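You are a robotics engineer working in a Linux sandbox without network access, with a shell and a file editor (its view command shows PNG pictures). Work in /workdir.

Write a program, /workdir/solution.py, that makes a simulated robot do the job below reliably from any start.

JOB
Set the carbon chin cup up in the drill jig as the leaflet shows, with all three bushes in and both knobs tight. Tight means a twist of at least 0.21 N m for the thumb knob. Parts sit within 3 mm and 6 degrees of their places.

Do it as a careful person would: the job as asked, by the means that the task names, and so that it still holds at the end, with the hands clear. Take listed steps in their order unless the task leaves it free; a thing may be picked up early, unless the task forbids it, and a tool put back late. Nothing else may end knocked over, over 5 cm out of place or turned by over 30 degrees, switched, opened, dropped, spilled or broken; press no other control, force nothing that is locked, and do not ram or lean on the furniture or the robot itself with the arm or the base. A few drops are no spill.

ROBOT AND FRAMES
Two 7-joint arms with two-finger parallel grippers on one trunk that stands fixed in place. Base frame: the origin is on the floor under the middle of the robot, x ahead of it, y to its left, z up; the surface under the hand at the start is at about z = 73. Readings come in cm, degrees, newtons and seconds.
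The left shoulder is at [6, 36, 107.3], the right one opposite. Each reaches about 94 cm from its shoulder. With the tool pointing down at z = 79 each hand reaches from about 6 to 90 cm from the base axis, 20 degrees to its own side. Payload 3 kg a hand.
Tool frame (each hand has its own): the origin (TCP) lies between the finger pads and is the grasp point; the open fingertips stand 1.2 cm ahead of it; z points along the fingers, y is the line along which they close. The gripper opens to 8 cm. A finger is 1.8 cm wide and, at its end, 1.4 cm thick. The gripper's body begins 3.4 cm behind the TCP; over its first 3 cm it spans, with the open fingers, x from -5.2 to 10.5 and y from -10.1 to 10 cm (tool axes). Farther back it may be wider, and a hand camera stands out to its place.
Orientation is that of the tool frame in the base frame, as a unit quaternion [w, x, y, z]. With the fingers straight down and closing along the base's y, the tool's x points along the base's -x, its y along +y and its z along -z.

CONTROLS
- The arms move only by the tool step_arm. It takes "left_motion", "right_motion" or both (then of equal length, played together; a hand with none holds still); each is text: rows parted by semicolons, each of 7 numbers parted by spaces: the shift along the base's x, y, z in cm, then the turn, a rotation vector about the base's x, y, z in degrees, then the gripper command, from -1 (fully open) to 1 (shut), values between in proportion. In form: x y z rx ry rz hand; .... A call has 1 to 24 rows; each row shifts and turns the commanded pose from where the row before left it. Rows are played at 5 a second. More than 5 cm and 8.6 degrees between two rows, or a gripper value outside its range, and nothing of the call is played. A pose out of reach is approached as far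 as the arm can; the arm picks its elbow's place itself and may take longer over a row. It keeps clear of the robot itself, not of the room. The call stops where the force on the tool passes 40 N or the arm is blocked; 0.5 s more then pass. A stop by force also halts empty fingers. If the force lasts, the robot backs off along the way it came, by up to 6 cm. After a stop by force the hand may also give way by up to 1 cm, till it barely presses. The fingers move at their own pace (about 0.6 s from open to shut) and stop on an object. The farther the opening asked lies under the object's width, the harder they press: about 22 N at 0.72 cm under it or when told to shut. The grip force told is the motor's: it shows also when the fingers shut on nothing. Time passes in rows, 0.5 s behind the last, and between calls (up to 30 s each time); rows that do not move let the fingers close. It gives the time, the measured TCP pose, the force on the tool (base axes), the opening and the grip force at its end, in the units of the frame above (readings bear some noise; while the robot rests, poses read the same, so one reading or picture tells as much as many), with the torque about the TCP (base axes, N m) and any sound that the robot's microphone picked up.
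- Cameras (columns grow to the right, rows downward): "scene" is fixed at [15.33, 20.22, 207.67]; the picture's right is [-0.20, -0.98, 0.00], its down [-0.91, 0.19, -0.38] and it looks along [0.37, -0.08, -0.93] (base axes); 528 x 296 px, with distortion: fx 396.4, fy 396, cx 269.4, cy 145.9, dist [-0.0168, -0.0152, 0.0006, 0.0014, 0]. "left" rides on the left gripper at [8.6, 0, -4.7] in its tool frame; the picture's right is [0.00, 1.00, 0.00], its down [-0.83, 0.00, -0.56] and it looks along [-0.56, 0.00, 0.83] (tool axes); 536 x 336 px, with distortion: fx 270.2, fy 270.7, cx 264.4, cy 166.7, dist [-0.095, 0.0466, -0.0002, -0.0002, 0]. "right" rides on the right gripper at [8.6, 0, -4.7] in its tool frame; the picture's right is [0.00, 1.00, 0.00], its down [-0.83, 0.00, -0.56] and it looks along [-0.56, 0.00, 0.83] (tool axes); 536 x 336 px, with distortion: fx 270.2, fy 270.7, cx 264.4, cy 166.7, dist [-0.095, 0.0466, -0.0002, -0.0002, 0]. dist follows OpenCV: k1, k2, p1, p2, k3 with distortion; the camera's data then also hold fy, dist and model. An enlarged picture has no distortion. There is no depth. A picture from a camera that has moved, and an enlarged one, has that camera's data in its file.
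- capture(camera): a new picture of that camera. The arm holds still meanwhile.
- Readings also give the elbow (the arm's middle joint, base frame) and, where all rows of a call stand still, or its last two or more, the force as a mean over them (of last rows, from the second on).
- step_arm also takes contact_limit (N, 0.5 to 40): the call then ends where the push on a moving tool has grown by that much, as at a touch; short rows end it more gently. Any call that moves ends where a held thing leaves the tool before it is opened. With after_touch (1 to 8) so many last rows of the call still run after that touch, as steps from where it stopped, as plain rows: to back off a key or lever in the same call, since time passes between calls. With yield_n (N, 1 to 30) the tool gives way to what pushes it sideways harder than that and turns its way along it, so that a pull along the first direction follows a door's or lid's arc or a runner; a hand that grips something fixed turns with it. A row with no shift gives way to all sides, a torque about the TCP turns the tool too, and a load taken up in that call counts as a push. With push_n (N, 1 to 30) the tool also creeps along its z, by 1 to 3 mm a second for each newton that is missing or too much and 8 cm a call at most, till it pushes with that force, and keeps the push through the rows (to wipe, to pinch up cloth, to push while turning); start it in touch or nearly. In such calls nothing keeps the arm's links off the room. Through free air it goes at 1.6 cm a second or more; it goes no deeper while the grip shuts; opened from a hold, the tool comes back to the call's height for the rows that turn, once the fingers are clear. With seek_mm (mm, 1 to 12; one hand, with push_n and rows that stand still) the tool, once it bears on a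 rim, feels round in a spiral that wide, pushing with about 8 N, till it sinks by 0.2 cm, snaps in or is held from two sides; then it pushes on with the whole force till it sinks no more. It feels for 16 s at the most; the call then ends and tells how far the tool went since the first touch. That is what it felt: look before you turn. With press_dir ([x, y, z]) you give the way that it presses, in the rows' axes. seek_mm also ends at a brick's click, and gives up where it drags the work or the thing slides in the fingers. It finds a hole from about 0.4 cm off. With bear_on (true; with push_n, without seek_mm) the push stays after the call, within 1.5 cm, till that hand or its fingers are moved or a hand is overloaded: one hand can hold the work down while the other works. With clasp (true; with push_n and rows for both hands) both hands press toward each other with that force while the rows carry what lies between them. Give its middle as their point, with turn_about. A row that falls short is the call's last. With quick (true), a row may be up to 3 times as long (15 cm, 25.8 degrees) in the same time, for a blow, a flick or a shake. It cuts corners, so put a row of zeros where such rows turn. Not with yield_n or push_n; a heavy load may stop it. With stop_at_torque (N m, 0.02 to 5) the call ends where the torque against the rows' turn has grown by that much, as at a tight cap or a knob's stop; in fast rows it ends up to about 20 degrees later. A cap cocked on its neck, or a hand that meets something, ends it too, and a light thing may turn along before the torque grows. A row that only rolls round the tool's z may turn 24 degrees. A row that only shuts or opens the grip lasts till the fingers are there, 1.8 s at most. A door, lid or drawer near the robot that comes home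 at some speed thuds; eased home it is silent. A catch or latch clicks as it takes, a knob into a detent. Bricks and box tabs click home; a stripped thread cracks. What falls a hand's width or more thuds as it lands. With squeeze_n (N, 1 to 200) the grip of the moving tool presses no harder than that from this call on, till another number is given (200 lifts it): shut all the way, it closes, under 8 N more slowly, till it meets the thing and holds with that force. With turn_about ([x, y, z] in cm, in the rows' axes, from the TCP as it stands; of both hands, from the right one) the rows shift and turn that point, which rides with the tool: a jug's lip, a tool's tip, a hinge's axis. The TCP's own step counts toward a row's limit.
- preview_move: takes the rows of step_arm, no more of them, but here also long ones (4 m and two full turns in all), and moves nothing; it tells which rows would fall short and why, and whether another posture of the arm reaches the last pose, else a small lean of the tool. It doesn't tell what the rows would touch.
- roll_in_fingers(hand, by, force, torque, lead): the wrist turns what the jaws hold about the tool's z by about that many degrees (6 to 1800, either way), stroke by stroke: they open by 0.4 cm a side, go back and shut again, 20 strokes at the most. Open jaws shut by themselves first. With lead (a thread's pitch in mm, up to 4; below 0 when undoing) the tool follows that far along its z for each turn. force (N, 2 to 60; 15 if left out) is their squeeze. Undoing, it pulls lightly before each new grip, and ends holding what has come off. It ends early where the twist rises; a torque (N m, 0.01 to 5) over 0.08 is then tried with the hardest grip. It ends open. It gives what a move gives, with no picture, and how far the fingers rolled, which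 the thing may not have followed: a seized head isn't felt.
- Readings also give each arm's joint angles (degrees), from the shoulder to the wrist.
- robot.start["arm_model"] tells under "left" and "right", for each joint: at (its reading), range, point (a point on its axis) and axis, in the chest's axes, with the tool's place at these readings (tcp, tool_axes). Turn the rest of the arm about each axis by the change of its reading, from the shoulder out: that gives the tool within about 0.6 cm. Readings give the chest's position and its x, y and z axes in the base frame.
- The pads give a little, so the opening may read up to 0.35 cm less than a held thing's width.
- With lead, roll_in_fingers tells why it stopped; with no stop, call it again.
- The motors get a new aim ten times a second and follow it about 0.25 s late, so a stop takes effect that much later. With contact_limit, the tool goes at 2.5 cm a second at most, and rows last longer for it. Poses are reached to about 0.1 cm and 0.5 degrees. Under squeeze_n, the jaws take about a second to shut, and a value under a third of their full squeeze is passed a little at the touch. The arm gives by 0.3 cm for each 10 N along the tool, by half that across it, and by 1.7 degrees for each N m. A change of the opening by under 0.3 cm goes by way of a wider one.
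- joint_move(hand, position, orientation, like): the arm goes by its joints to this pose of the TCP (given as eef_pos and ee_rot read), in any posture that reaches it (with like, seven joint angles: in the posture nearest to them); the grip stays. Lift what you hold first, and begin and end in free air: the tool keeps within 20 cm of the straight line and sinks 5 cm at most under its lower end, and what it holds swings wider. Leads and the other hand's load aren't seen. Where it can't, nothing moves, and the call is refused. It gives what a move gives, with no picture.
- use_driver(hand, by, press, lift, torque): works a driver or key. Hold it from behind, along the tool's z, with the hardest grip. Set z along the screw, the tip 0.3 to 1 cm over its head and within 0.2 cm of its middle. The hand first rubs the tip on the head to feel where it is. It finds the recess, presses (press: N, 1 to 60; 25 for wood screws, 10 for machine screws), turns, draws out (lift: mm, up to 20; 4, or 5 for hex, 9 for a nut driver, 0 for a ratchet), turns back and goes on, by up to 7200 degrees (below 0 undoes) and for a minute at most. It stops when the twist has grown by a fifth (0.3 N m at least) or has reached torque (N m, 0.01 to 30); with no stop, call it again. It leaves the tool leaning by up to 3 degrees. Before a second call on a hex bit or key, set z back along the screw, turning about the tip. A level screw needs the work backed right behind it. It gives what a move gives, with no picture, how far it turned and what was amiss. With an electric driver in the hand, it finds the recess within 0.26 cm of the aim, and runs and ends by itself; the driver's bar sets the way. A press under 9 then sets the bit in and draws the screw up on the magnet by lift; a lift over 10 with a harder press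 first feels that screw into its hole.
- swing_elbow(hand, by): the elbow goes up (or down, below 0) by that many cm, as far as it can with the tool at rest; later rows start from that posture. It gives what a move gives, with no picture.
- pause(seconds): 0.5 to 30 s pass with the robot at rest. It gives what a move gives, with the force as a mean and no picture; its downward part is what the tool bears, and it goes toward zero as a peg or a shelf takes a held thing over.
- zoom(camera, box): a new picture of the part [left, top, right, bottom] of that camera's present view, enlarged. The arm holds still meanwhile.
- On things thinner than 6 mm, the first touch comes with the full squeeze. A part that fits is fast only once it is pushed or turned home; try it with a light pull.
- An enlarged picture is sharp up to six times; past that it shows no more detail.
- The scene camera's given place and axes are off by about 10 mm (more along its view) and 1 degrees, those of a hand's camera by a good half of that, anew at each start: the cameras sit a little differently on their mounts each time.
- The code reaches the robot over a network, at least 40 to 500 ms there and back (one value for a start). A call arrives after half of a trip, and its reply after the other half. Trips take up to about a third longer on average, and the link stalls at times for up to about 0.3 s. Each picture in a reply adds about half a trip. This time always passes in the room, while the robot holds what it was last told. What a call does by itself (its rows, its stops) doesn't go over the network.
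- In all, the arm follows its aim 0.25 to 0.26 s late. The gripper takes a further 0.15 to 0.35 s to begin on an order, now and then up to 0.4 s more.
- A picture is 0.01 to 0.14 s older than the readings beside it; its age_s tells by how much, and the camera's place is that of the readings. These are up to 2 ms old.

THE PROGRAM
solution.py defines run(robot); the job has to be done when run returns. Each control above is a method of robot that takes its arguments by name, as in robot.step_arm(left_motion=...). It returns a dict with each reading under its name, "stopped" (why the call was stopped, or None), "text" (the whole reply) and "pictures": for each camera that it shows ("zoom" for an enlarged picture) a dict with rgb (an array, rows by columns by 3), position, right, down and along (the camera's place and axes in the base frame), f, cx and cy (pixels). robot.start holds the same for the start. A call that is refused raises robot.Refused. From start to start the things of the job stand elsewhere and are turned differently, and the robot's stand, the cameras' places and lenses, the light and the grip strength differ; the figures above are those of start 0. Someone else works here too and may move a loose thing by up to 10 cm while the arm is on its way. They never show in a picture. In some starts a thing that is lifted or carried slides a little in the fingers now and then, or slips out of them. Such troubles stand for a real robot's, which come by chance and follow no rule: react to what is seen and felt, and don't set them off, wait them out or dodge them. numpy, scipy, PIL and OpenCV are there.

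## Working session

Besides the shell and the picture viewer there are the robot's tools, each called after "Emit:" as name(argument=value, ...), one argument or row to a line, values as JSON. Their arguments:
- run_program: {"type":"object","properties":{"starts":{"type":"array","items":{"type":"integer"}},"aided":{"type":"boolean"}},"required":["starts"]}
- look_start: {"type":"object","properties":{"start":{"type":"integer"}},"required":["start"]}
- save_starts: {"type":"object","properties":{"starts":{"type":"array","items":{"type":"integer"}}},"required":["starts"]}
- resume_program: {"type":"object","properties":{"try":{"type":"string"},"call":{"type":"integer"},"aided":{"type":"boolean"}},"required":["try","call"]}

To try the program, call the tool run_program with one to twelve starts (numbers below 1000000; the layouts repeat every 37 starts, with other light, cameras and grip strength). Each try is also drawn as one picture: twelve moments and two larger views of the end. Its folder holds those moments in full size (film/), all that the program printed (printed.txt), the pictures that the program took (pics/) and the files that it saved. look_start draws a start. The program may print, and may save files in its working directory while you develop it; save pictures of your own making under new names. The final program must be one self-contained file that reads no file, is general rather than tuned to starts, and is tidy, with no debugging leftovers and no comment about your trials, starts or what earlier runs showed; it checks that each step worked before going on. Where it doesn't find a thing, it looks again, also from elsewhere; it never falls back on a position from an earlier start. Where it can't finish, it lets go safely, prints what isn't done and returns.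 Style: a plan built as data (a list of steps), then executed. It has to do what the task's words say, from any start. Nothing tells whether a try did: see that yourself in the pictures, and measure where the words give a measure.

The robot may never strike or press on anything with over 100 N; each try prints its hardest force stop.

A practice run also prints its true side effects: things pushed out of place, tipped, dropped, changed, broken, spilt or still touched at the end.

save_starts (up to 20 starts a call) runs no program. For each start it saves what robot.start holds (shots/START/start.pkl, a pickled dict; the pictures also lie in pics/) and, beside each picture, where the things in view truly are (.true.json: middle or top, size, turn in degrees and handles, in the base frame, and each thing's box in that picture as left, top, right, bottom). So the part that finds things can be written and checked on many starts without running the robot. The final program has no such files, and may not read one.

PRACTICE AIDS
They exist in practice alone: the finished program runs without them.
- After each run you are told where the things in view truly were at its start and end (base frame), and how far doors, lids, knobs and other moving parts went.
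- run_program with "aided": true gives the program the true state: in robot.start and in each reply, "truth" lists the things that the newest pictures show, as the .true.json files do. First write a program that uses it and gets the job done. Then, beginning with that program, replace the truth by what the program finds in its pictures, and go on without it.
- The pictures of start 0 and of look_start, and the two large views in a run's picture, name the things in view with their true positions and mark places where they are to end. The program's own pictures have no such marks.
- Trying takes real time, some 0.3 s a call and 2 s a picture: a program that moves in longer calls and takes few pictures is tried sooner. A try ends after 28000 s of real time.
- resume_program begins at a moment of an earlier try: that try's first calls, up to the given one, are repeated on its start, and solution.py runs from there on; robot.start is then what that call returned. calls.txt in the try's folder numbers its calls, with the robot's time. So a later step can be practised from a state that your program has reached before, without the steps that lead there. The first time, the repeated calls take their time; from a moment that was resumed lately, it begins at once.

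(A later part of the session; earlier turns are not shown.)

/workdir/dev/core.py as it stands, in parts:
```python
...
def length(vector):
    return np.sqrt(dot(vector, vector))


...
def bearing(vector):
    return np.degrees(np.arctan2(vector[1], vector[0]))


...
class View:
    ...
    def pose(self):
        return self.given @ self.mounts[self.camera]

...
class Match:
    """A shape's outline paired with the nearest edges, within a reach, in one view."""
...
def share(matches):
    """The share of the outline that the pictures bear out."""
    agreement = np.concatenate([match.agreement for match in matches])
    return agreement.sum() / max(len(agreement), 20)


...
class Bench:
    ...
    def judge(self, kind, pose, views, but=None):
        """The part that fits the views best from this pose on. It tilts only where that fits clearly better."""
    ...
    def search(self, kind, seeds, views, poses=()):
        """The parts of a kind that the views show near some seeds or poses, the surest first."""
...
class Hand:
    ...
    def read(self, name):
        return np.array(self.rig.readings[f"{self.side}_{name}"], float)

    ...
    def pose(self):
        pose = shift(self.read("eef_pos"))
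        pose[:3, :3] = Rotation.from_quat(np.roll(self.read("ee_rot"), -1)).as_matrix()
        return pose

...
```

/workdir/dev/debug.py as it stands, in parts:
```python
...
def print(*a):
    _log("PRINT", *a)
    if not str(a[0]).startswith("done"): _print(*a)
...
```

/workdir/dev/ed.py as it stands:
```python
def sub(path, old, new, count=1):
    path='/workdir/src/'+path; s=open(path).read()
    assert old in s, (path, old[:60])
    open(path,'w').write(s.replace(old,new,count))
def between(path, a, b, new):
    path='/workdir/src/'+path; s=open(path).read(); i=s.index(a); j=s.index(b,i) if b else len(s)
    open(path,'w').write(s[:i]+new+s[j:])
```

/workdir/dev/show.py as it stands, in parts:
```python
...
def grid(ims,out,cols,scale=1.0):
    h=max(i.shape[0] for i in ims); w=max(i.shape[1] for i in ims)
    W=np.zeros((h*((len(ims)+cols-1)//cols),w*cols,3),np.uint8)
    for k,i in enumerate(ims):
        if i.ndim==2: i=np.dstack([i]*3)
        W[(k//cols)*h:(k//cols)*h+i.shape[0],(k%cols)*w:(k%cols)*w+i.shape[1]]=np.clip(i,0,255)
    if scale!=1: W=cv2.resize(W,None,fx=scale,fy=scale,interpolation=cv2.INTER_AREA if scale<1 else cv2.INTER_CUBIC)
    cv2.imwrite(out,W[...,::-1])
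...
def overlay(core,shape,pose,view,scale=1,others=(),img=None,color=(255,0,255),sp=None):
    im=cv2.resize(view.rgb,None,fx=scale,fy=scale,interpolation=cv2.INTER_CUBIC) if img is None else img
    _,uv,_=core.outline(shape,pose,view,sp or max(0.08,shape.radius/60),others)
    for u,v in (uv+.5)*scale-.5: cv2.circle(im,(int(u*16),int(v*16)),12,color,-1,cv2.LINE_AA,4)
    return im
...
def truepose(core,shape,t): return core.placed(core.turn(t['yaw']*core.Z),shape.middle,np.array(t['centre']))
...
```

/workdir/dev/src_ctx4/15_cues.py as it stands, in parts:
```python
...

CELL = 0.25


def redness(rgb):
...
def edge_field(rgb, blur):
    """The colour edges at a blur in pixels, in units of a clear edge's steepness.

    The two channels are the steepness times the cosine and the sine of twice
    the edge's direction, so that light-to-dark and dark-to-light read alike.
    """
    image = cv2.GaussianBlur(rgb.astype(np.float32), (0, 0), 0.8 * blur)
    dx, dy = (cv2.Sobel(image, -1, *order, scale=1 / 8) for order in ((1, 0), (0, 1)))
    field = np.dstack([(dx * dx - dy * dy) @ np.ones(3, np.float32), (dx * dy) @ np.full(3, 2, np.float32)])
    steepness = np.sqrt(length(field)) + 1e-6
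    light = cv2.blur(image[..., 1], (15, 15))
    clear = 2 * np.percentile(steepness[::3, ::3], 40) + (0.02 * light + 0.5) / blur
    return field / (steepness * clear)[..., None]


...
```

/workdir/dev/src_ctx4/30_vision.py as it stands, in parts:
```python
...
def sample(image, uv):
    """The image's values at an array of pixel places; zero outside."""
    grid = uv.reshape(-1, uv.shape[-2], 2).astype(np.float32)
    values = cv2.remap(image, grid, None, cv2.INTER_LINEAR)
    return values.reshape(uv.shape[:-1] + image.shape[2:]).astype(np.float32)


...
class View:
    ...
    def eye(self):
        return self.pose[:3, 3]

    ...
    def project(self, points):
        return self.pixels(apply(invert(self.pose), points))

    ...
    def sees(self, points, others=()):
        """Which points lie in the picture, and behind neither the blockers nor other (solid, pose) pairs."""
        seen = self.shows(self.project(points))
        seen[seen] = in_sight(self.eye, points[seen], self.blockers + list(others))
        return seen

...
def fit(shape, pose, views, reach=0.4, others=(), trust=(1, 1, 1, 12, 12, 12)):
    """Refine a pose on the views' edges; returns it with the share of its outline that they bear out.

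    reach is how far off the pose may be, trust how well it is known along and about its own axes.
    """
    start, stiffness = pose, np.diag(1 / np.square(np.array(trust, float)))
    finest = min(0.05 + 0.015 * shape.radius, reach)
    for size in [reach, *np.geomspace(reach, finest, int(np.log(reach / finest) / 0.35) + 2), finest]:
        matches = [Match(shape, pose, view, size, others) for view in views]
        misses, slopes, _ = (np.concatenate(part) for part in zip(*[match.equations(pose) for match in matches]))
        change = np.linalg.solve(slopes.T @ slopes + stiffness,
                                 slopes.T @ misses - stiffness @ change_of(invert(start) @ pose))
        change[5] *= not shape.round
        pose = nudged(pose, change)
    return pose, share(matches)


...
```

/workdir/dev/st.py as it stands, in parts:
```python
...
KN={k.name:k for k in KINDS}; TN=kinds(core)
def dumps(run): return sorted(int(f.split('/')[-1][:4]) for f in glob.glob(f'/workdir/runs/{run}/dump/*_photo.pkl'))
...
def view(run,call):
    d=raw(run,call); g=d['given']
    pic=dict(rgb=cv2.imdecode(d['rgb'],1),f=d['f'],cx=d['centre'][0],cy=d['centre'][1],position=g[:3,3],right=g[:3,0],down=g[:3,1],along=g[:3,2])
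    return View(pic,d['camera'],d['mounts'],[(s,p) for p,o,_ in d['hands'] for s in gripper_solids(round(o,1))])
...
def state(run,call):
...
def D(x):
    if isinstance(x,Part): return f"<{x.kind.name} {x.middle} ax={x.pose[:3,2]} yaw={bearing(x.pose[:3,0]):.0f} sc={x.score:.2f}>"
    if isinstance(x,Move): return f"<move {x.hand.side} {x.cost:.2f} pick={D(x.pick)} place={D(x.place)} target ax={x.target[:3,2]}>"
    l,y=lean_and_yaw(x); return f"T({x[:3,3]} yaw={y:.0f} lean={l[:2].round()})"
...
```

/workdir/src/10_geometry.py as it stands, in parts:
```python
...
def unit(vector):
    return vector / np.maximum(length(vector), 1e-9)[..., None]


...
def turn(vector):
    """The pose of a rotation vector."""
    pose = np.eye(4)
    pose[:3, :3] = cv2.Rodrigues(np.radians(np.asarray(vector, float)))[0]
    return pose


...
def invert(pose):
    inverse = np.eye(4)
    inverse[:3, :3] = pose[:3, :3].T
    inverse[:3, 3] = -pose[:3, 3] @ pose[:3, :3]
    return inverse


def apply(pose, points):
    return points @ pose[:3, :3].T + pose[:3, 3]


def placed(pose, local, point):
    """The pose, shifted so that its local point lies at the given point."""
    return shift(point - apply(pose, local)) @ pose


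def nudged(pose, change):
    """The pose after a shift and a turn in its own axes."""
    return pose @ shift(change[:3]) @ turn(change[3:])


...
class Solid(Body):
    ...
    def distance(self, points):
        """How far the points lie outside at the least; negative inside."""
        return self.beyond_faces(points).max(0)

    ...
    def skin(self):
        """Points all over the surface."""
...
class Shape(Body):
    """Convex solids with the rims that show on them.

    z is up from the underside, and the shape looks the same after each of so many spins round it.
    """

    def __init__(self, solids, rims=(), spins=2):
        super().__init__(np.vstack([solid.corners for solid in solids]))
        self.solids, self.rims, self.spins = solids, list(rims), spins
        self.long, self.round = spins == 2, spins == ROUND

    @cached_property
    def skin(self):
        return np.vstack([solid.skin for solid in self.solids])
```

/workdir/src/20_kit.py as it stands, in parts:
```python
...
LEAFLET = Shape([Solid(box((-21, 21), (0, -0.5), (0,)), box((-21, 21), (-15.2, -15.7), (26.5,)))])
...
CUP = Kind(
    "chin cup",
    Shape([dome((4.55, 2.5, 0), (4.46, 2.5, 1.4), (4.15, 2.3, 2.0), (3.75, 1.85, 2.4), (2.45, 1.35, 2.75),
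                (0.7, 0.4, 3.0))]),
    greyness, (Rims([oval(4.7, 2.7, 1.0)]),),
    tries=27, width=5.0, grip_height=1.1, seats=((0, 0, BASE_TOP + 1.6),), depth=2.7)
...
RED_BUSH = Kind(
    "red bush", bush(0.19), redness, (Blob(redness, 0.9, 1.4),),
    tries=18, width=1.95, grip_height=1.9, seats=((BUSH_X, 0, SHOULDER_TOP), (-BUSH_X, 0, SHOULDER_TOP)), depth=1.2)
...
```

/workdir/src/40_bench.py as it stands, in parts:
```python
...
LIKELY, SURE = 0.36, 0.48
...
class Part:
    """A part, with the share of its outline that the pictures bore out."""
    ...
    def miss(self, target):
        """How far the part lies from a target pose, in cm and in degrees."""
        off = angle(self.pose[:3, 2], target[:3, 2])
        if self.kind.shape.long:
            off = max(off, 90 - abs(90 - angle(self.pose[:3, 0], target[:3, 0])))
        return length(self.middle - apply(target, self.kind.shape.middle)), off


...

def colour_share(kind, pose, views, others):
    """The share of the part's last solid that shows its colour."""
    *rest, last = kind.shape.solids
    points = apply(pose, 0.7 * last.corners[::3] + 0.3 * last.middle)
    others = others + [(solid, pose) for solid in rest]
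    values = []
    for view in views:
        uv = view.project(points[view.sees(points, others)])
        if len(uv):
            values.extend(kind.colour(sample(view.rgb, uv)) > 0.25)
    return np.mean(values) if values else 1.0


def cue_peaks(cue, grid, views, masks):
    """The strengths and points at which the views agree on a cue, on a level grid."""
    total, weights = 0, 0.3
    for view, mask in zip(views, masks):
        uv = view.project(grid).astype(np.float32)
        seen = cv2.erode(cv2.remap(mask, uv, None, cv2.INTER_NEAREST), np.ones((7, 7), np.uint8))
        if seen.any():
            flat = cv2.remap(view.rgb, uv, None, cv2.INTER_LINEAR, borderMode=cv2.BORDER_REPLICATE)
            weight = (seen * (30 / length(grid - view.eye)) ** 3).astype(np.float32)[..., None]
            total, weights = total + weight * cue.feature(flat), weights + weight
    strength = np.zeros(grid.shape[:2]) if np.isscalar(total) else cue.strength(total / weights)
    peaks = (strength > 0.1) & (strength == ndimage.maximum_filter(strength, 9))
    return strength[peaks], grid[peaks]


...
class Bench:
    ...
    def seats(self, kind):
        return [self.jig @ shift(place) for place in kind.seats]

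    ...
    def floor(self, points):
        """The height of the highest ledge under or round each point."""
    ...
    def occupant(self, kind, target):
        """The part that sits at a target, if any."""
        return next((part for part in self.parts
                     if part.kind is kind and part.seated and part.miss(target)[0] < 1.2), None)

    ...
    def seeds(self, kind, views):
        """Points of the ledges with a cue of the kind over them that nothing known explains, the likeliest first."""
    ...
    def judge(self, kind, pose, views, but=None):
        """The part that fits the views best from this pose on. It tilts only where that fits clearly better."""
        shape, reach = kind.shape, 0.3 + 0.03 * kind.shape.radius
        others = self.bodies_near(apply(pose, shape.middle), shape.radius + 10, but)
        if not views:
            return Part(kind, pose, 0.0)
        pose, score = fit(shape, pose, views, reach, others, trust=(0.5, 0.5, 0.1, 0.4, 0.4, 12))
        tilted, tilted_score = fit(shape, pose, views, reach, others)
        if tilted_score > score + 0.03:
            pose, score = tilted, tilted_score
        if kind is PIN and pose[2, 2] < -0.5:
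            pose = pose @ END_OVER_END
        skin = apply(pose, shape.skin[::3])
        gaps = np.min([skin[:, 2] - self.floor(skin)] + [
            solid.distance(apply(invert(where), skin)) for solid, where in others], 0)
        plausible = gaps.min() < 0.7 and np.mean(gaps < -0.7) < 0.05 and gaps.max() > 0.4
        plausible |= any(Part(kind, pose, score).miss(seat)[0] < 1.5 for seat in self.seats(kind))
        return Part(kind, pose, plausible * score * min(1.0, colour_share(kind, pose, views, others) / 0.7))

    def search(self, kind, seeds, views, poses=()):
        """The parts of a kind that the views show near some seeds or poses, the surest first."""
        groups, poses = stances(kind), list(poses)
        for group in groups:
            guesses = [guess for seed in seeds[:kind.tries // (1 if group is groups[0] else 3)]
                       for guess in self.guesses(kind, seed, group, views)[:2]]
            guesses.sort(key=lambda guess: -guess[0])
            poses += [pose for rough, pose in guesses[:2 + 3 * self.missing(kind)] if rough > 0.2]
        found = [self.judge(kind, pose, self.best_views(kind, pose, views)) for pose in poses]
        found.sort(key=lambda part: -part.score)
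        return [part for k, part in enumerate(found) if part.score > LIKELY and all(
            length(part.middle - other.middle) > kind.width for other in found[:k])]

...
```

```bash
cd /workdir && grep -n "PRINT\|> survey\|> look_around\| found <\|< search\|> pick_up" runs/018_start3/log.txt | cut -c1-300 | head -70
```

```text
65:[   95.8 #  55] PRINT done: jig found
68:[   95.8 #  55]     > survey False
98:[  136.0 #  83]       < search [<green form mid=[74.36 44.34 76.15] tilt=1 yaw=96 sc=0.78 err=[-0.04  0.04  0.05] ttilt=0 tyaw=-84.0>] cpu=4.5
99:[  136.0 #  83]       < search [<red bush mid=[53.9  -5.71 74.27] tilt=0 yaw=-0 sc=0.67 err=[-0.   -0.01  0.07] ttilt=0 tyaw=91.0>, <red bush mid=[ 58.4  -33.62  74.26] tilt=0 yaw=-0 sc=0.63 err=[ 0.   -0.02  0.06] ttilt=0 tyaw=50.0>] cpu=7.2
100:[  136.0 #  83]       < search [<yellow bush mid=[ 51.96 -11.08  73.97] tilt=93 yaw=33 sc=0.50 err=[-0.04  0.02  0.07] ttilt=90 tyaw=-63.0>] cpu=4.5
101:[  136.0 #  83]       < search [<thumb knob mid=[ 55.37 -28.4   75.07] tilt=1 yaw=-10 sc=0.72 err=[-0.03 -0.   -0.03] ttilt=0 tyaw=42.0>, <thumb knob mid=[ 67.36 -32.1   74.18] tilt=8 yaw=-19 sc=0.66 err=[-0.04  0.   -0.02] ttilt=6 tyaw=104.0>] cpu=7.9
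102:[  136.0 #  83]       < search [<drill template mid=[ 75.92 -19.81  74.61] tilt=0 yaw=99 sc=0.81 err=[ 0.02 -0.01  0.01] ttilt=0 tyaw=99.0>] cpu=3.9
103:[  136.0 #  83]       < search [<chin cup mid=[60.07 36.85 75.41] tilt=6 yaw=21 sc=0.59 err=[-0.13  0.25 -0.09] ttilt=0 tyaw=26.0>] cpu=4.7
104:[  136.0 #  83]       < search [<dowel pin mid=[82.66 29.55 75.74] tilt=0 yaw=-0 sc=0.59 err=[-0.04  0.05 -0.06] ttilt=0 tyaw=88.0>, <dowel pin mid=[55.37 28.72 75.81] tilt=0 yaw=0 sc=0.51 err=[-0.03  0.02  0.01] ttilt=0 tyaw=-34.0>] cpu=9.1
105:[  136.0 #  83]          found <green form mid=[74.36 44.34 76.15] tilt=1 yaw=96 sc=0.78 err=[-0.04  0.04  0.05] ttilt=0 tyaw=-84.0>
106:[  136.0 #  83]          found <red bush mid=[53.9  -5.71 74.27] tilt=0 yaw=-0 sc=0.67 err=[-0.   -0.01  0.07] ttilt=0 tyaw=91.0>
107:[  136.0 #  83]          found <red bush mid=[ 58.4  -33.62  74.26] tilt=0 yaw=-0 sc=0.63 err=[ 0.   -0.02  0.06] ttilt=0 tyaw=50.0>
108:[  136.0 #  83]          found <yellow bush mid=[ 51.96 -11.08  73.97] tilt=93 yaw=33 sc=0.50 err=[-0.04  0.02  0.07] ttilt=90 tyaw=-63.0>
109:[  136.0 #  83]          found <thumb knob mid=[ 55.37 -28.4   75.07] tilt=1 yaw=-10 sc=0.72 err=[-0.03 -0.   -0.03] ttilt=0 tyaw=42.0>
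110:[  136.0 #  83]          found <thumb knob mid=[ 67.36 -32.1   74.18] tilt=8 yaw=-19 sc=0.66 err=[-0.04  0.   -0.02] ttilt=6 tyaw=104.0>
111:[  136.0 #  83]          found <drill template mid=[ 75.92 -19.81  74.61] tilt=0 yaw=99 sc=0.81 err=[ 0.02 -0.01  0.01] ttilt=0 tyaw=99.0>
112:[  136.0 #  83]          found <chin cup mid=[60.07 36.85 75.41] tilt=6 yaw=21 sc=0.59 err=[-0.13  0.25 -0.09] ttilt=0 tyaw=26.0>
113:[  136.0 #  83]          found <dowel pin mid=[82.66 29.55 75.74] tilt=0 yaw=-0 sc=0.59 err=[-0.04  0.05 -0.06] ttilt=0 tyaw=88.0>
114:[  136.0 #  83]          found <dowel pin mid=[55.37 28.72 75.81] tilt=0 yaw=0 sc=0.51 err=[-0.03  0.02  0.01] ttilt=0 tyaw=-34.0>
123:[  174.6 #  89]     < search [<dowel pin mid=[55.44 28.75 75.8 ] tilt=0 yaw=-0 sc=0.70 err=[0.04 0.05 0.  ] ttilt=0 tyaw=-34.0>] cpu=1.2
127:[  174.6 #  90]   > pick_up <dowel pin mid=[55.44 28.75 75.8 ] tilt=0 yaw=-0 sc=0.70 err=[0.04 0.05 0.  ] ttilt=0 tyaw=-34.0> <move left cost=0.64 pick=T([55.48 28.74 77.45] yaw=-15 lean=[1. 5.]) place=T([69.34 13.39 78.16] yaw=-60 lean=[4. 3.])>
167:[  216.8 # 112] PRINT done: left dowel pin into the base
180:[  232.6 # 119]     < search [<dowel pin mid=[82.74 29.55 75.76] tilt=0 yaw=0 sc=0.70 err=[ 0.04  0.05 -0.04] ttilt=0 tyaw=88.0>] cpu=0.9
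184:[  232.6 # 120]   > pick_up <dowel pin mid=[82.74 29.55 75.76] tilt=0 yaw=0 sc=0.70 err=[ 0.04  0.05 -0.04] ttilt=0 tyaw=88.0> <move left cost=1.63 pick=T([82.69 29.56 77.16] yaw=-15 lean=[ -2. -10.]) place=T([69.28  0.67 77.91] yaw=-45 lean=[-7. -7.])>
224:[  276.4 # 142] PRINT done: right dowel pin into the base
237:[  292.6 # 149]     < search [<green form mid=[74.41 44.29 76.16] tilt=0 yaw=96 sc=0.78 err=[ 0.01 -0.01  0.06] ttilt=0 tyaw=-84.0>] cpu=1.5
241:[  292.6 # 150]   > pick_up <green form mid=[74.41 44.29 76.16] tilt=0 yaw=96 sc=0.78 err=[ 0.01 -0.01  0.06] ttilt=0 tyaw=-84.0> <move left cost=0.87 pick=T([74.41 44.25 75.75] yaw=-84 lean=[5. 1.]) place=T([69.31  6.99 77.86] yaw=-90 lean=[5. 0.])>
252:[  309.4 # 157] PRINT form over the pins: the green form left the fingers
258:[  315.5 # 160]   > look_around [74.62 44.16 79.59]
268:[  331.0 # 169]     < search [<green form mid=[75.1  44.53 76.15] tilt=0 yaw=95 sc=0.79 err=[-0.    0.03  0.05] ttilt=0 tyaw=-85.0>] cpu=4.2
269:[  331.0 # 169]        found <red bush mid=[53.9  -5.71 74.27] tilt=0 yaw=-0 sc=0.67 err=[-0.   -0.01  0.07] ttilt=0 tyaw=91.0>
270:[  331.0 # 169]        found <red bush mid=[ 58.4  -33.62  74.26] tilt=0 yaw=-0 sc=0.63 err=[ 0.   -0.02  0.06] ttilt=0 tyaw=50.0>
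271:[  331.0 # 169]        found <yellow bush mid=[ 51.96 -11.08  73.97] tilt=93 yaw=33 sc=0.50 err=[-0.04  0.02  0.07] ttilt=90 tyaw=-63.0>
272:[  331.0 # 169]        found <thumb knob mid=[ 55.37 -28.4   75.07] tilt=1 yaw=-10 sc=0.72 err=[-0.03 -0.   -0.03] ttilt=0 tyaw=42.0>
273:[  331.0 # 169]        found <thumb knob mid=[ 67.36 -32.1   74.18] tilt=8 yaw=-19 sc=0.66 err=[-0.04  0.   -0.02] ttilt=6 tyaw=104.0>
274:[  331.0 # 169]        found <drill template mid=[ 75.92 -19.81  74.61] tilt=0 yaw=99 sc=0.81 err=[ 0.02 -0.01  0.01] ttilt=0 tyaw=99.0>
275:[  331.0 # 169]        found <chin cup mid=[60.07 36.85 75.41] tilt=6 yaw=21 sc=0.59 err=[-0.13  0.25 -0.09] ttilt=0 tyaw=26.0>
276:[  331.0 # 169]        found <green form mid=[75.1  44.53 76.15] tilt=0 yaw=95 sc=0.79 err=[-0.    0.03  0.05] ttilt=0 tyaw=-85.0>
287:[  346.3 # 175]     < search [<green form mid=[75.12 44.53 76.18] tilt=0 yaw=95 sc=0.78 err=[0.02 0.03 0.08] ttilt=0 tyaw=-85.0>] cpu=1.6
291:[  346.3 # 176]   > pick_up <green form mid=[75.12 44.53 76.18] tilt=0 yaw=95 sc=0.78 err=[0.02 0.03 0.08] ttilt=0 tyaw=-85.0> <move left cost=0.85 pick=T([75.13 44.49 75.78] yaw=-85 lean=[5. 0.]) place=T([69.31  6.99 77.86] yaw=-90 lean=[5. 0.])>
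329:[  390.4 # 197] PRINT done: form over the pins
342:[  406.3 # 204]     < search [<chin cup mid=[60.07 36.8  75.6 ] tilt=1 yaw=24 sc=0.43 err=[-0.13  0.2   0.1 ] ttilt=0 tyaw=26.0>] cpu=0.4
343:[  406.3 # 204]     > look_around [60.07 36.85 75.41]
353:[  422.2 # 213]       < search [<chin cup mid=[60.14 36.66 75.48] tilt=0 yaw=26 sc=0.52 err=[-0.06  0.06 -0.02] ttilt=0 tyaw=26.0>] cpu=3.2
354:[  422.2 # 213]          found <red bush mid=[53.9  -5.71 74.27] tilt=0 yaw=-0 sc=0.67 err=[-0.   -0.01  0.07] ttilt=0 tyaw=91.0>
355:[  422.2 # 213]          found <red bush mid=[ 58.4  -33.62  74.26] tilt=0 yaw=-0 sc=0.63 err=[ 0.   -0.02  0.06] ttilt=0 tyaw=50.0>
356:[  422.2 # 213]          found <yellow bush mid=[ 51.96 -11.08  73.97] tilt=93 yaw=33 sc=0.50 err=[-0.04  0.02  0.07] ttilt=90 tyaw=-63.0>
357:[  422.2 # 213]          found <thumb knob mid=[ 55.37 -28.4   75.07] tilt=1 yaw=-10 sc=0.72 err=[-0.03 -0.   -0.03] ttilt=0 tyaw=42.0>
358:[  422.2 # 213]          found <thumb knob mid=[ 67.36 -32.1   74.18] tilt=8 yaw=-19 sc=0.66 err=[-0.04  0.   -0.02] ttilt=6 tyaw=104.0>
359:[  422.2 # 213]          found <drill template mid=[ 75.92 -19.81  74.61] tilt=0 yaw=99 sc=0.81 err=[ 0.02 -0.01  0.01] ttilt=0 tyaw=99.0>
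360:[  422.2 # 213]          found <chin cup mid=[60.14 36.66 75.48] tilt=0 yaw=26 sc=0.52 err=[-0.06  0.06 -0.02] ttilt=0 tyaw=26.0>
363:[  422.2 # 213] PRINT chin cup on the form: the chin cup is not where it was seen
375:[  435.6 # 219]     < search [<chin cup mid=[60.15 36.67 75.47] tilt=4 yaw=27 sc=0.47 err=[-0.05  0.07 -0.03] ttilt=0 tyaw=26.0>] cpu=0.6
376:[  435.6 # 219]     > look_around [60.14 36.66 75.48]
386:[  451.5 # 228]       < search [<chin cup mid=[60.16 36.64 75.45] tilt=0 yaw=26 sc=0.52 err=[-0.04  0.04 -0.05] ttilt=0 tyaw=26.0>] cpu=5.0
387:[  451.5 # 228]          found <red bush mid=[53.9  -5.71 74.27] tilt=0 yaw=-0 sc=0.67 err=[-0.   -0.01  0.07] ttilt=0 tyaw=91.0>
388:[  451.5 # 228]          found <red bush mid=[ 58.4  -33.62  74.26] tilt=0 yaw=-0 sc=0.63 err=[ 0.   -0.02  0.06] ttilt=0 tyaw=50.0>
389:[  451.5 # 228]          found <yellow bush mid=[ 51.96 -11.08  73.97] tilt=93 yaw=33 sc=0.50 err=[-0.04  0.02  0.07] ttilt=90 tyaw=-63.0>
390:[  451.5 # 228]          found <thumb knob mid=[ 55.37 -28.4   75.07] tilt=1 yaw=-10 sc=0.72 err=[-0.03 -0.   -0.03] ttilt=0 tyaw=42.0>
391:[  451.5 # 228]          found <thumb knob mid=[ 67.36 -32.1   74.18] tilt=8 yaw=-19 sc=0.66 err=[-0.04  0.   -0.02] ttilt=6 tyaw=104.0>
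392:[  451.5 # 228]          found <drill template mid=[ 75.92 -19.81  74.61] tilt=0 yaw=99 sc=0.81 err=[ 0.02 -0.01  0.01] ttilt=0 tyaw=99.0>
393:[  451.5 # 228]          found <chin cup mid=[60.16 36.64 75.45] tilt=0 yaw=26 sc=0.52 err=[-0.04  0.04 -0.05] ttilt=0 tyaw=26.0>
396:[  451.5 # 228] PRINT chin cup on the form: the chin cup is not where it was seen
408:[  467.5 # 234]     < search [<chin cup mid=[60.   36.82 75.72] tilt=1 yaw=23 sc=0.45 err=[-0.2   0.22  0.22] ttilt=0 tyaw=26.0>] cpu=0.5
409:[  467.5 # 234]     > look_around [60.16 36.64 75.45]
419:[  483.4 # 243]       < search [<chin cup mid=[60.15 36.65 75.47] tilt=0 yaw=26 sc=0.52 err=[-0.05  0.05 -0.03] ttilt=0 tyaw=26.0>] cpu=3.7
420:[  483.4 # 243]          found <red bush mid=[53.9  -5.71 74.27] tilt=0 yaw=-0 sc=0.67 err=[-0.   -0.01  0.07] ttilt=0 tyaw=91.0>
421:[  483.4 # 243]          found <red bush mid=[ 58.4  -33.62  74.26] tilt=0 yaw=-0 sc=0.63 err=[ 0.   -0.02  0.06] ttilt=0 tyaw=50.0>
422:[  483.4 # 243]          found <yellow bush mid=[ 51.96 -11.08  73.97] tilt=93 yaw=33 sc=0.50 err=[-0.04  0.02  0.07] ttilt=90 tyaw=-63.0>
423:[  483.4 # 243]          found <thumb knob mid=[ 55.37 -28.4   75.07] tilt=1 yaw=-10 sc=0.72 err=[-0.03 -0.   -0.03] ttilt=0 tyaw=42.0>
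```

```bash
cd /workdir && sed -n 246,251p runs/018_start3/log.txt | cut -c1-330; grep -h "left the fingers" -B1 runs/01[5-8]*/log.txt | grep "step_arm" | cut -c1-300; cat > dev/t_cup.py <<'E'
from st import *
run='018_start3'
C=[c for c in dumps(run) if 197<c<=204]; V=[view(run,c) for c in C]; rig=state(run,C[-1])
t=[t for t in rig.truth if 'cup' in t['name']][0]; print(t)
T=truepose(core,CUP.shape,t)
ims=[]
for v in V:
    ims+=[cv2.resize(v.rgb,(804,504)),overlay(core,CUP.shape,T,v,scale=1.5,sp=0.25)]
    print(share([Match(CUP.shape,T,v,.13)]),v.rgb.shape)
grid(ims,'/workdir/pics/a.png',2,1)
E
dev/py dev/t_cup.py
```

```text
[  303.5 # 154]       . step_arm {'left_motion': 13, 'contact_limit': 5} T([74.42 44.22 76.86] yaw=-84 lean=[5. 0.]) w=6.59 g=0 F=[-0.9 -0.2  0.3] M=[-0.01 -0.02  0.03] q=[ -5  49  -1  91  -7  40 -85] 
[  305.6 # 155]       . step_arm {'left_motion': 6, 'contact_limit': 4} T([74.44 44.2  75.77] yaw=-84 lean=[5. 0.]) w=6.59 g=0 F=[1.2 1.2 0.5] M=[-0.01  0.    0.  ] q=[ -6  50  -1  91  -7  39 -84] 
[  307.0 # 156]       . step_arm {'left_motion': 1} T([74.43 44.2  75.79] yaw=-84 lean=[5. 0.]) w=5.37 g=26 F=[-0.4 -0.1  0.8] M=[ 0.    0.03 -0.01] q=[ -6  50   0  91  -7  39 -85] 
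[  309.4 # 157]       . step_arm {'left_motion': 3} T([74.62 44.16 79.59] yaw=-84 lean=[ 5. -0.]) w=0.01 g=19 F=[-0.5 -0.1  0.1] M=[-0.05  0.01  0.01] q=[ -6  46   0  92  -7  41 -85] STOP row 3 (left hand): the held thing left the tool
[  309.4 # 157]   ! pick_up: the green form left the fingers
[  309.4 # 157] ! seat: the green form left the fingers
[  170.4 #  84]         . step_arm {'right_motion': 19} T([ 66.64 -12.24  87.94] yaw=86 lean=[ 0. -1.]) w=0.01 F=[-0.2  2.3  0.5] M=[-0.19 -0.07 -0.02] q=[  1  33  23 104 -18  45 -54] STOP row 10 (right hand): the held thing left the tool
[  206.0 # 113]       . step_arm {'left_motion': 4} T([76.24 26.59 80.28] yaw=-30 lean=[-3. -4.]) w=0.00 g=20 F=[-1.5 -0.5 -0.4] M=[-0.01  0.    0.02] q=[  4  46   4  91   0  38 -23] 
[  304.9 # 168]       . step_arm {'left_motion': 4} T([77.81 38.71 79.58] yaw=-85 lean=[ 5. -0.]) w=0.01 g=19 F=[-1.7  0.2  1.6] M=[-0.01  0.    0.  ] q=[ -6  51   5  83 -13  46 -78] STOP row 4 (left hand): the held thing left the tool
[  981.2 # 458]       . step_arm {'left_motion': 4} T([ 48.13 -29.28  78.2 ] yaw=176 lean=[ -2. -29.]) w=0.00 g=19 F=[0.2 0.2 0. ] M=[0.03 0.01 0.  ] q=[ 51  59  12  74 -55  41 -88] 
[  557.3 # 303]       . step_arm {'left_motion': 4} T([54.15  5.4  78.8 ] yaw=-132 lean=[ 15. -13.]) w=0.00 g=34 F=[0.3 1.2 0.3] M=[ 0.01  0.03 -0.01] q=[ 33  32   2 120 -42  32 -61] 
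[  452.8 # 259]         . step_arm {'right_motion': 21} T([ 67.28 -23.93  90.24] yaw=90 lean=[ 5. -0.]) w=0.00 g=16 F=[ 0.6 -1.9 -0.6] M=[-0.04 -0.02  0.  ] q=[-10  26  21 111  -6  43 -76] STOP row 7 (right hand): the held thing left the tool
[  420.8 # 190]         . step_arm {'right_motion': 24} T([ 82.78 -12.94  95.13] yaw=67 lean=[18. -8.]) w=0.00 g=20 F=[-0.9  1.4  1.2] M=[-0.09 -0.06 -0.05] q=[ -2  51  24  68  -3  52 -54] STOP row 10 (right hand): the held thing left the tool
[ 1072.0 # 416]       . step_arm {'right_motion': 4} T([ 62.99 -24.49  77.86] yaw=-48 lean=[37. 33.]) w=2.56 g=25 F=[-0.6  0.3 -0.7] M=[ 0.03 -0.03  0.04] q=[-3 51  5 89 32 79 32] 
[  980.1 # 461]       . step_arm {'right_motion': 4} T([ 49.59 -27.19  78.12] yaw=82 lean=[1. 0.]) w=0.01 g=16 F=[0.2 0.7 0.5] M=[-0.02  0.02 -0.02] q=[ 20  20  -7 146  13  14 -80] STOP row 4 (right hand): the held thing left the tool
[  573.5 # 307]         . step_arm {'left_motion': 17} T([68.86  8.02 88.95] yaw=-123 lean=[-0. -0.]) w=0.01 g=19 F=[ 0.  -0.2  0.5] M=[-0.02 -0.03 -0.01] q=[ 13  37  13  94 -10  50 -93] STOP row 9 (left hand): the held thing left the tool
[  346.4 # 162]       . step_arm {'left_motion': 3} T([71.17 11.65 79.57] yaw=-110 lean=[ 4. -2.]) w=0.00 g=16 F=[-2.7  0.7  3.7] M=[-0.04  0.03 -0.01] q=[ 31  48 -11  90   5  43 -90] STOP row 3 (left hand): the force on the tool passed its limit at 40 N (the readings are from after the stop)
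[  309.4 # 157]       . step_arm {'left_motion': 3} T([74.62 44.16 79.59] yaw=-84 lean=[ 5. -0.]) w=0.01 g=19 F=[-0.5 -0.1  0.1] M=[-0.05  0.01  0.01] q=[ -6  46   0  92  -7  41 -85] STOP row 3 (left hand): the held thing left the tool
[  224.1 # 131]       . step_arm {'right_motion': 5} T([59.36 18.56 80.4 ] yaw=180 lean=[ 0. -5.]) w=0.00 g=27 F=[ 0.9 -0.7  0.5] M=[-0.01  0.   -0.02] q=[  24   63   33   69  -40   56 -115] 
[  280.1 # 160]         . step_arm {'left_motion': 22} T([63.49  8.44 86.31] yaw=-96 lean=[-7.  1.]) w=0.00 g=25 F=[-0.8 -0.9 -0.6] M=[ 0.14 -0.04 -0.04] q=[ 19  30   5 109   7  39 -77] STOP row 12 (left hand): the held thing left the tool
{'name': 'carbon chin cup', 'centre': [60.2, 36.6, 75.5], 'size': [9.1, 5.0, 3.0], 'yaw': 26.0, 'tilt': 0, 'foot_top_z': [74.0, 77.0]}
0.3240441624467589 (332, 536, 3)
0.3893302984741151 (332, 536, 3)
```

View /workdir/pics/a.png

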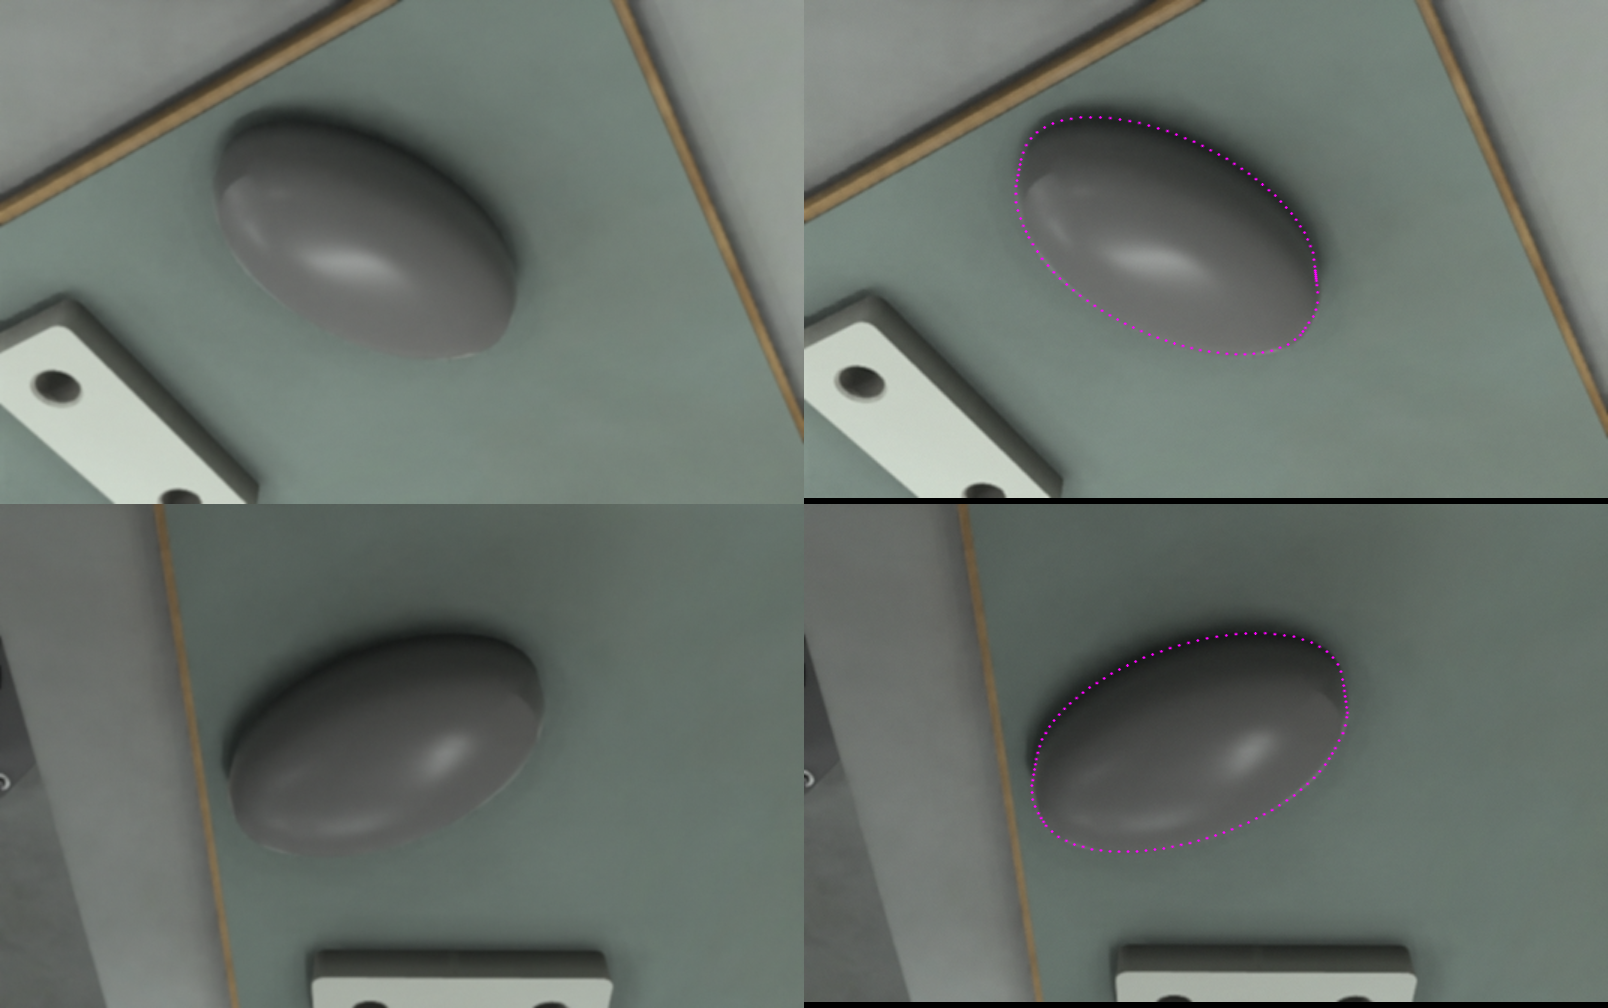

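```bash
cd /workdir && cat > dev/t_insp.py <<'E'
from st import *
import re,os
def cases(runs):
    out=[]
    for run in runs:
        L=open(f'/workdir/runs/{run}/log.txt').read().split('\n'); ds=dumps(run)
        for i,l in enumerate(L):
            m=re.search(r'> inspect <([a-z ]+) mid=\[([^\]]*)\] tilt=(\d+)',l)
            if not m or int(m[3])>20: continue
            j=next(k for k in range(i,len(L)) if '< search' in L[k] or k==len(L)-1)
            if '< search' not in L[j]: continue
            a,b=int(l[10:14]),int(L[j][10:14]); C=[c for c in ds if a<c<=b]
            if len(C)<2: continue
            kind=KN[m[1]]; mid=np.array(m[2].split(),float); rig=state(run,C[-1])
            T=[t for t in rig.truth if TN.get(t['name']) is kind]
            t=min(T,key=lambda t:length(mid-t['centre']))
            if length(mid-t['centre'])>.7: continue
            out.append((run,C,kind,t,mid))
    return out
def evaluate(cs,kinds=None,verbose=False):
    R={}
    for run,C,kind,t,mid in cs:
        if kinds and kind not in kinds: continue
        V=[view(run,c) for c in C]; rig=state(run,C[-1]); b=rig.bench
        p=min([p for p in b.parts if p.kind is kind],key=lambda p:length(p.middle-mid)); b.parts.remove(p)
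        f=b.judge(kind,p.pose,V)
        e=f.middle-t['centre']; dy=(bearing(f.pose[:3,0])-t['yaw']+90)%180-90 if kind.shape.long else 0
        R.setdefault(kind.name,[]).append((f.score,length(e[:2]),abs(e[2]),abs(dy)))
        if verbose: print(run,C,D(f),e,dy)
    for k,r in R.items():
        r=np.array(r); print(f'{k:15s} n={len(r):3d} score min/5%/med {r[:,0].min():.2f} {np.percentile(r[:,0],10):.2f} {np.median(r[:,0]):.2f}  xy mean/max {r[:,1].mean():.3f} {r[:,1].max():.2f}  z {r[:,2].mean():.3f} {r[:,2].max():.2f} yaw {r[:,3].mean():.1f} {r[:,3].max():.1f}')
if __name__=='__main__':
    runs=[r for r in sorted(os.listdir('/workdir/runs')) if r[:3] in('016','017','018')]
    cs=cases(runs); pickle.dump([(r,C,k.name,t,m) for r,C,k,t,m in cs],open('/workdir/dev/insp.pkl','wb'))
    old=core.edge_field
    for gain in (1,2,3,4):
        def ef(rgb,blur,gain=gain):
            f=rgb.astype(np.float32); m=f.mean(-1,keepdims=True)
            return old(m+gain*(f-m),blur)
        core.edge_field=ef; print('gain',gain); evaluate(cs)
E
time dev/py dev/t_insp.py
```

```text
gain 1Traceback (most recent call last):
  File "/workdir/dev/t_insp.py", line 40, in <module>
    core.edge_field=ef; print('gain',gain); evaluate(cs)
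                                            ~~~~~~~~^^^^
  File "/workdir/dev/t_insp.py", line 25, in evaluate
    p=min([p for p in b.parts if p.kind is kind],key=lambda p:length(p.middle-mid)); b.parts.remove(p)
ValueError: min() iterable argument is empty

real	0m2.841s
user	0m2.058s
sys	0m0.267s
```

```bash
cd /workdir && dev/py - <<'E'
s=open('/workdir/dev/t_insp.py').read()
s=s.replace("        p=min([p for p in b.parts if p.kind is kind]","        if not [p for p in b.parts if p.kind is kind and length(p.middle-mid)<.5]: continue\n        p=min([p for p in b.parts if p.kind is kind]")
open('/workdir/dev/t_insp.py','w').write(s)
E
time dev/py dev/t_insp.py
```

```text
gain 1
dowel pin       n= 14 score min/5%/med 0.64 0.67 0.71  xy mean/max 0.055 0.11  z 0.035 0.11 yaw 0.0 0.0
green form      n=  9 score min/5%/med 0.75 0.77 0.81  xy mean/max 0.044 0.09  z 0.058 0.09 yaw 0.3 0.4
chin cup        n= 12 score min/5%/med 0.41 0.43 0.46  xy mean/max 0.116 0.18  z 0.047 0.09 yaw 1.1 2.1
drill template  n=  5 score min/5%/med 0.70 0.73 0.80  xy mean/max 0.068 0.11  z 0.039 0.10 yaw 0.2 0.4
red bush        n=  8 score min/5%/med 0.75 0.76 0.78  xy mean/max 0.054 0.09  z 0.076 0.12 yaw 0.0 0.0
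yellow bush     n=  6 score min/5%/med 0.77 0.77 0.79  xy mean/max 0.047 0.09  z 0.083 0.12 yaw 0.0 0.0
thumb knob      n=  6 score min/5%/med 0.67 0.67 0.77  xy mean/max 0.064 0.13  z 0.051 0.07 yaw 0.0 0.0
gain 2
dowel pin       n= 14 score min/5%/med 0.63 0.66 0.71  xy mean/max 0.055 0.11  z 0.033 0.10 yaw 0.0 0.0
green form      n=  9 score min/5%/med 0.80 0.81 0.85  xy mean/max 0.044 0.09  z 0.062 0.10 yaw 0.3 0.4
chin cup        n= 12 score min/5%/med 0.40 0.44 0.50  xy mean/max 0.107 0.18  z 0.048 0.09 yaw 0.9 2.2
drill template  n=  5 score min/5%/med 0.69 0.73 0.80  xy mean/max 0.068 0.11  z 0.039 0.10 yaw 0.2 0.4
red bush        n=  8 score min/5%/med 0.78 0.78 0.81  xy mean/max 0.054 0.09  z 0.076 0.12 yaw 0.0 0.0
yellow bush     n=  6 score min/5%/med 0.80 0.80 0.81  xy mean/max 0.047 0.09  z 0.082 0.12 yaw 0.0 0.0
thumb knob      n=  6 score min/5%/med 0.67 0.67 0.77  xy mean/max 0.065 0.13  z 0.051 0.07 yaw 0.0 0.0
gain 3
dowel pin       n= 14 score min/5%/med 0.64 0.66 0.70  xy mean/max 0.055 0.11  z 0.030 0.10 yaw 0.0 0.0
green form      n=  9 score min/5%/med 0.83 0.83 0.85  xy mean/max 0.044 0.09  z 0.064 0.10 yaw 0.3 0.4
chin cup        n= 12 score min/5%/med 0.41 0.44 0.53  xy mean/max 0.111 0.23  z 0.051 0.10 yaw 0.8 1.6
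drill template  n=  5 score min/5%/med 0.69 0.72 0.79  xy mean/max 0.067 0.11  z 0.038 0.10 yaw 0.2 0.4
red bush        n=  8 score min/5%/med 0.77 0.78 0.82  xy mean/max 0.054 0.09  z 0.075 0.12 yaw 0.0 0.0
yellow bush     n=  6 score min/5%/med 0.80 0.80 0.81  xy mean/max 0.047 0.09  z 0.082 0.12 yaw 0.0 0.0
thumb knob      n=  6 score min/5%/med 0.65 0.66 0.76  xy mean/max 0.065 0.13  z 0.051 0.07 yaw 0.0 0.0
gain 4
dowel pin       n= 14 score min/5%/med 0.63 0.64 0.68  xy mean/max 0.054 0.11  z 0.028 0.10 yaw 0.0 0.0
green form      n=  9 score min/5%/med 0.83 0.83 0.85  xy mean/max 0.044 0.09  z 0.066 0.11 yaw 0.3 0.4
chin cup        n= 12 score min/5%/med 0.41 0.46 0.54  xy mean/max 0.110 0.25  z 0.058 0.12 yaw 0.7 2.0
drill template  n=  5 score min/5%/med 0.68 0.71 0.79  xy mean/max 0.067 0.11  z 0.038 0.10 yaw 0.2 0.4
red bush        n=  8 score min/5%/med 0.77 0.78 0.82  xy mean/max 0.053 0.09  z 0.074 0.12 yaw 0.0 0.0
yellow bush     n=  6 score min/5%/med 0.80 0.80 0.81  xy mean/max 0.047 0.09  z 0.082 0.12 yaw 0.0 0.0
thumb knob      n=  6 score min/5%/med 0.64 0.64 0.75  xy mean/max 0.065 0.13  z 0.050 0.07 yaw 0.0 0.0
real	1m58.485s
user	1m38.917s
sys	0m18.892s
```

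```bash
cd /workdir && dev/py - <<'E'
import sys; sys.path.insert(0,'dev')
from ed import *
sub('10_geometry.py','''    z is up from the underside, and the shape looks the same after each of so many spins round it.
    """

    def __init__(self, solids, rims=(), spins=2):''','''    z is up from the underside, and the shape looks the same after each of so many spins round it.
    crispness is under 1 where the outline fades into shade.
    """

    def __init__(self, solids, rims=(), spins=2, crispness=1.0):''')
sub('10_geometry.py','self.solids, self.rims, self.spins = solids, list(rims), spins','self.solids, self.rims, self.spins, self.crispness = solids, list(rims), spins, crispness')
sub('20_kit.py','(0.7, 0.4, 3.0))]),','(0.7, 0.4, 3.0))], crispness=0.75),')
sub('30_vision.py','''        pose = nudged(pose, change)
    return pose, share(matches)''','''        pose = nudged(pose, change)
    return pose, share(matches) / shape.crispness''')
sub('15_cues.py','''    image = cv2.GaussianBlur(rgb.astype(np.float32), (0, 0), 0.8 * blur)
''','''    image = cv2.GaussianBlur(cv2.transform(rgb.astype(np.float32), STRONGER_HUES), (0, 0), 0.8 * blur)
''')
sub('15_cues.py','''CELL = 0.25
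''','''CELL = 0.25
STRONGER_HUES = 2.5 * np.eye(3) - 0.5
''')
sub('15_cues.py','light = cv2.blur(image[..., 1], (15, 15))','light = cv2.blur(image, (15, 15)).mean(-1)')
between('40_bench.py','def colour_share','def cue_peaks','''def colour_share(kind, pose, views, others):
    """The share of the part's last solid that shows its colour."""
    *rest, last = kind.shape.solids
    points = apply(pose, 0.7 * last.corners[::3] + 0.3 * last.middle)
    others = others + [(solid, pose) for solid in rest]
    values = []
    for view in views:
        uv = view.project(points[view.sees(points + unit(view.eye - points) * last.size.min() / 2, others)])
        if len(uv):
            values.extend(kind.colour(sample(view.rgb, uv)) > 0.25)
    return np.mean(values or [0])


''')
between('40_bench.py','        skin = apply(pose, shape.skin[::3])','    def search','''        colour = min(1.0, colour_share(kind, pose, views, others) / 0.7)
        return Part(kind, pose, self.admits(kind, pose, others, but) * score * colour)

    def admits(self, kind, pose, others, but=None):
        """Whether a part can be at a pose: upright at a free seat, or else touching something and inside nothing."""
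        if pose[2, 2] > 0.75 and any(Part(kind, pose, 0).miss(seat)[0] < 1.5 and self.occupant(kind, seat) in (None, but)
                                     for seat in self.seats(kind)):
            return True
        points = apply(pose, np.vstack([kind.shape.solids[-1].middle, kind.shape.skin[::3]]))
        gaps = np.min([points[:, 2] - self.floor(points)] + [
            solid.distance(apply(invert(where), points)) for solid, where in others], 0)
        return gaps[0] > -0.25 and gaps.min() < 0.7 and np.mean(gaps < -0.7) < 0.05 and gaps.max() > 0.4

''')
E
dev/build.sh; cat > dev/t_srch.py <<'E'
from st import *
def redo(run,a,b,kind,drop=True):
    C=[c for c in dumps(run) if a<c<=b]; V=[view(run,c) for c in C]; rig=state(run,C[-1]); bench=rig.bench
    t=[t for t in rig.truth if 'leaflet' in t['name']][0]
    bench.leaflet=[(LEAFLET.solids[0],placed(turn((t['yaw']+180)*Z),np.array([0,-9.8,13.25]),np.array(t['centre'])))]
    bench.parts=[p for p in bench.parts if p.seated or p.kind is not kind]
    free=[s for s in bench.seats(kind) if not bench.occupant(kind,s)]
    core.LIKELY=0.2
    f=bench.search(kind,bench.seeds(kind,V),V,free); core.LIKELY=LIKELY
    print(run,a,b,len(V),[t['centre'] for t in rig.truth if TN.get(t['name']) is kind]); [print('    ',D(p)) for p in f]
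if __name__=='__main__':
    redo('018_start13',55,86,RED_BUSH)
    redo('018_start13',329,338,RED_BUSH)
    redo('018_start13',379,388,RED_BUSH)
    redo('018_start13',405,440,RED_BUSH)
    redo('018_start3',55,83,CUP)
    redo('018_start3',197,204,CUP)
    redo('018_start3',204,213,CUP)
E
dev/py dev/t_srch.py; grep -n "PRINT" runs/017_start2/log.txt runs/018_start0/log.txt | grep -v done | cut -c1-160
```

```text
018_start13 55 86 10 [[78.4, -9.6, 73.9], [46.4, -42.8, 74.2]]
     <red bush [ 46.4  -42.82  74.26] ax=[ 0. -0.  1.] yaw=0 sc=0.65>
     <red bush [78.35 -9.6  73.94] ax=[1. 0. 0.] yaw=0 sc=0.58>
018_start13 329 338 3 [[78.4, -9.6, 73.9], [59.3, -0.2, 82.2]]
     <red bush [78.37 -9.62 73.98] ax=[ 1.  0. -0.] yaw=-180 sc=0.52>
018_start13 379 388 3 [[78.4, -9.6, 73.9], [59.2, -0.3, 82.2]]
     <red bush [59.22  0.38 83.41] ax=[0. 0. 1.] yaw=-0 sc=0.22>
018_start13 405 440 10 [[78.4, -9.6, 73.9], [59.2, -0.3, 82.2]]
     <red bush [78.33 -9.62 73.98] ax=[1. 0. 0.] yaw=0 sc=0.58>
018_start3 55 83 9 [[60.2, 36.6, 75.5]]
     <chin cup [60.15 36.65 75.53] ax=[ 0. -0.  1.] yaw=26 sc=0.81>
018_start3 197 204 2 [[60.2, 36.6, 75.5]]
     <chin cup [59.97 36.86 75.79] ax=[-0.03  0.08  1.  ] yaw=24 sc=0.60>
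     <chin cup [66.66 47.68 75.16] ax=[-0.07  0.18  0.98] yaw=-0 sc=0.43>
018_start3 204 213 3 [[60.2, 36.6, 75.5]]
     <chin cup [60.15 36.65 75.48] ax=[-0.  0.  1.] yaw=26 sc=0.76>
     <chin cup [62.45 26.63 76.52] ax=[ 0.04 -0.12  0.99] yaw=-4 sc=0.31>
runs/017_start2/log.txt:304:[  339.2 # 184] PRINT chin cup on the form: the chin cup has moved
runs/017_start2/log.txt:337:[  360.9 # 199] PRINT chin cup on the form: the chin cup is not where it was seen
runs/017_start2/log.txt:801:[ 1006.9 # 456]   PRINT the knob took a twist of 0.36 N m
runs/017_start2/log.txt:928:[ 1309.9 # 532]   PRINT the knob took a twist of 0.35 N m
runs/018_start0/log.txt:250:[  260.4 # 156] PRINT form over the pins: the green form has moved
runs/018_start0/log.txt:284:[  281.1 # 171] PRINT form over the pins: the green form is not where it was seen
runs/018_start0/log.txt:374:[  357.3 # 216] PRINT chin cup on the form: the chin cup is not where it was seen
runs/018_start0/log.txt:785:[  946.4 # 445]   PRINT the knob took a twist of 0.35 N m
runs/018_start0/log.txt:815:[  980.1 # 461] PRINT right knob on its stud: the thumb knob left the fingers
runs/018_start0/log.txt:958:[ 1294.1 # 550]   PRINT the knob took a twist of 0.33 N m
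```

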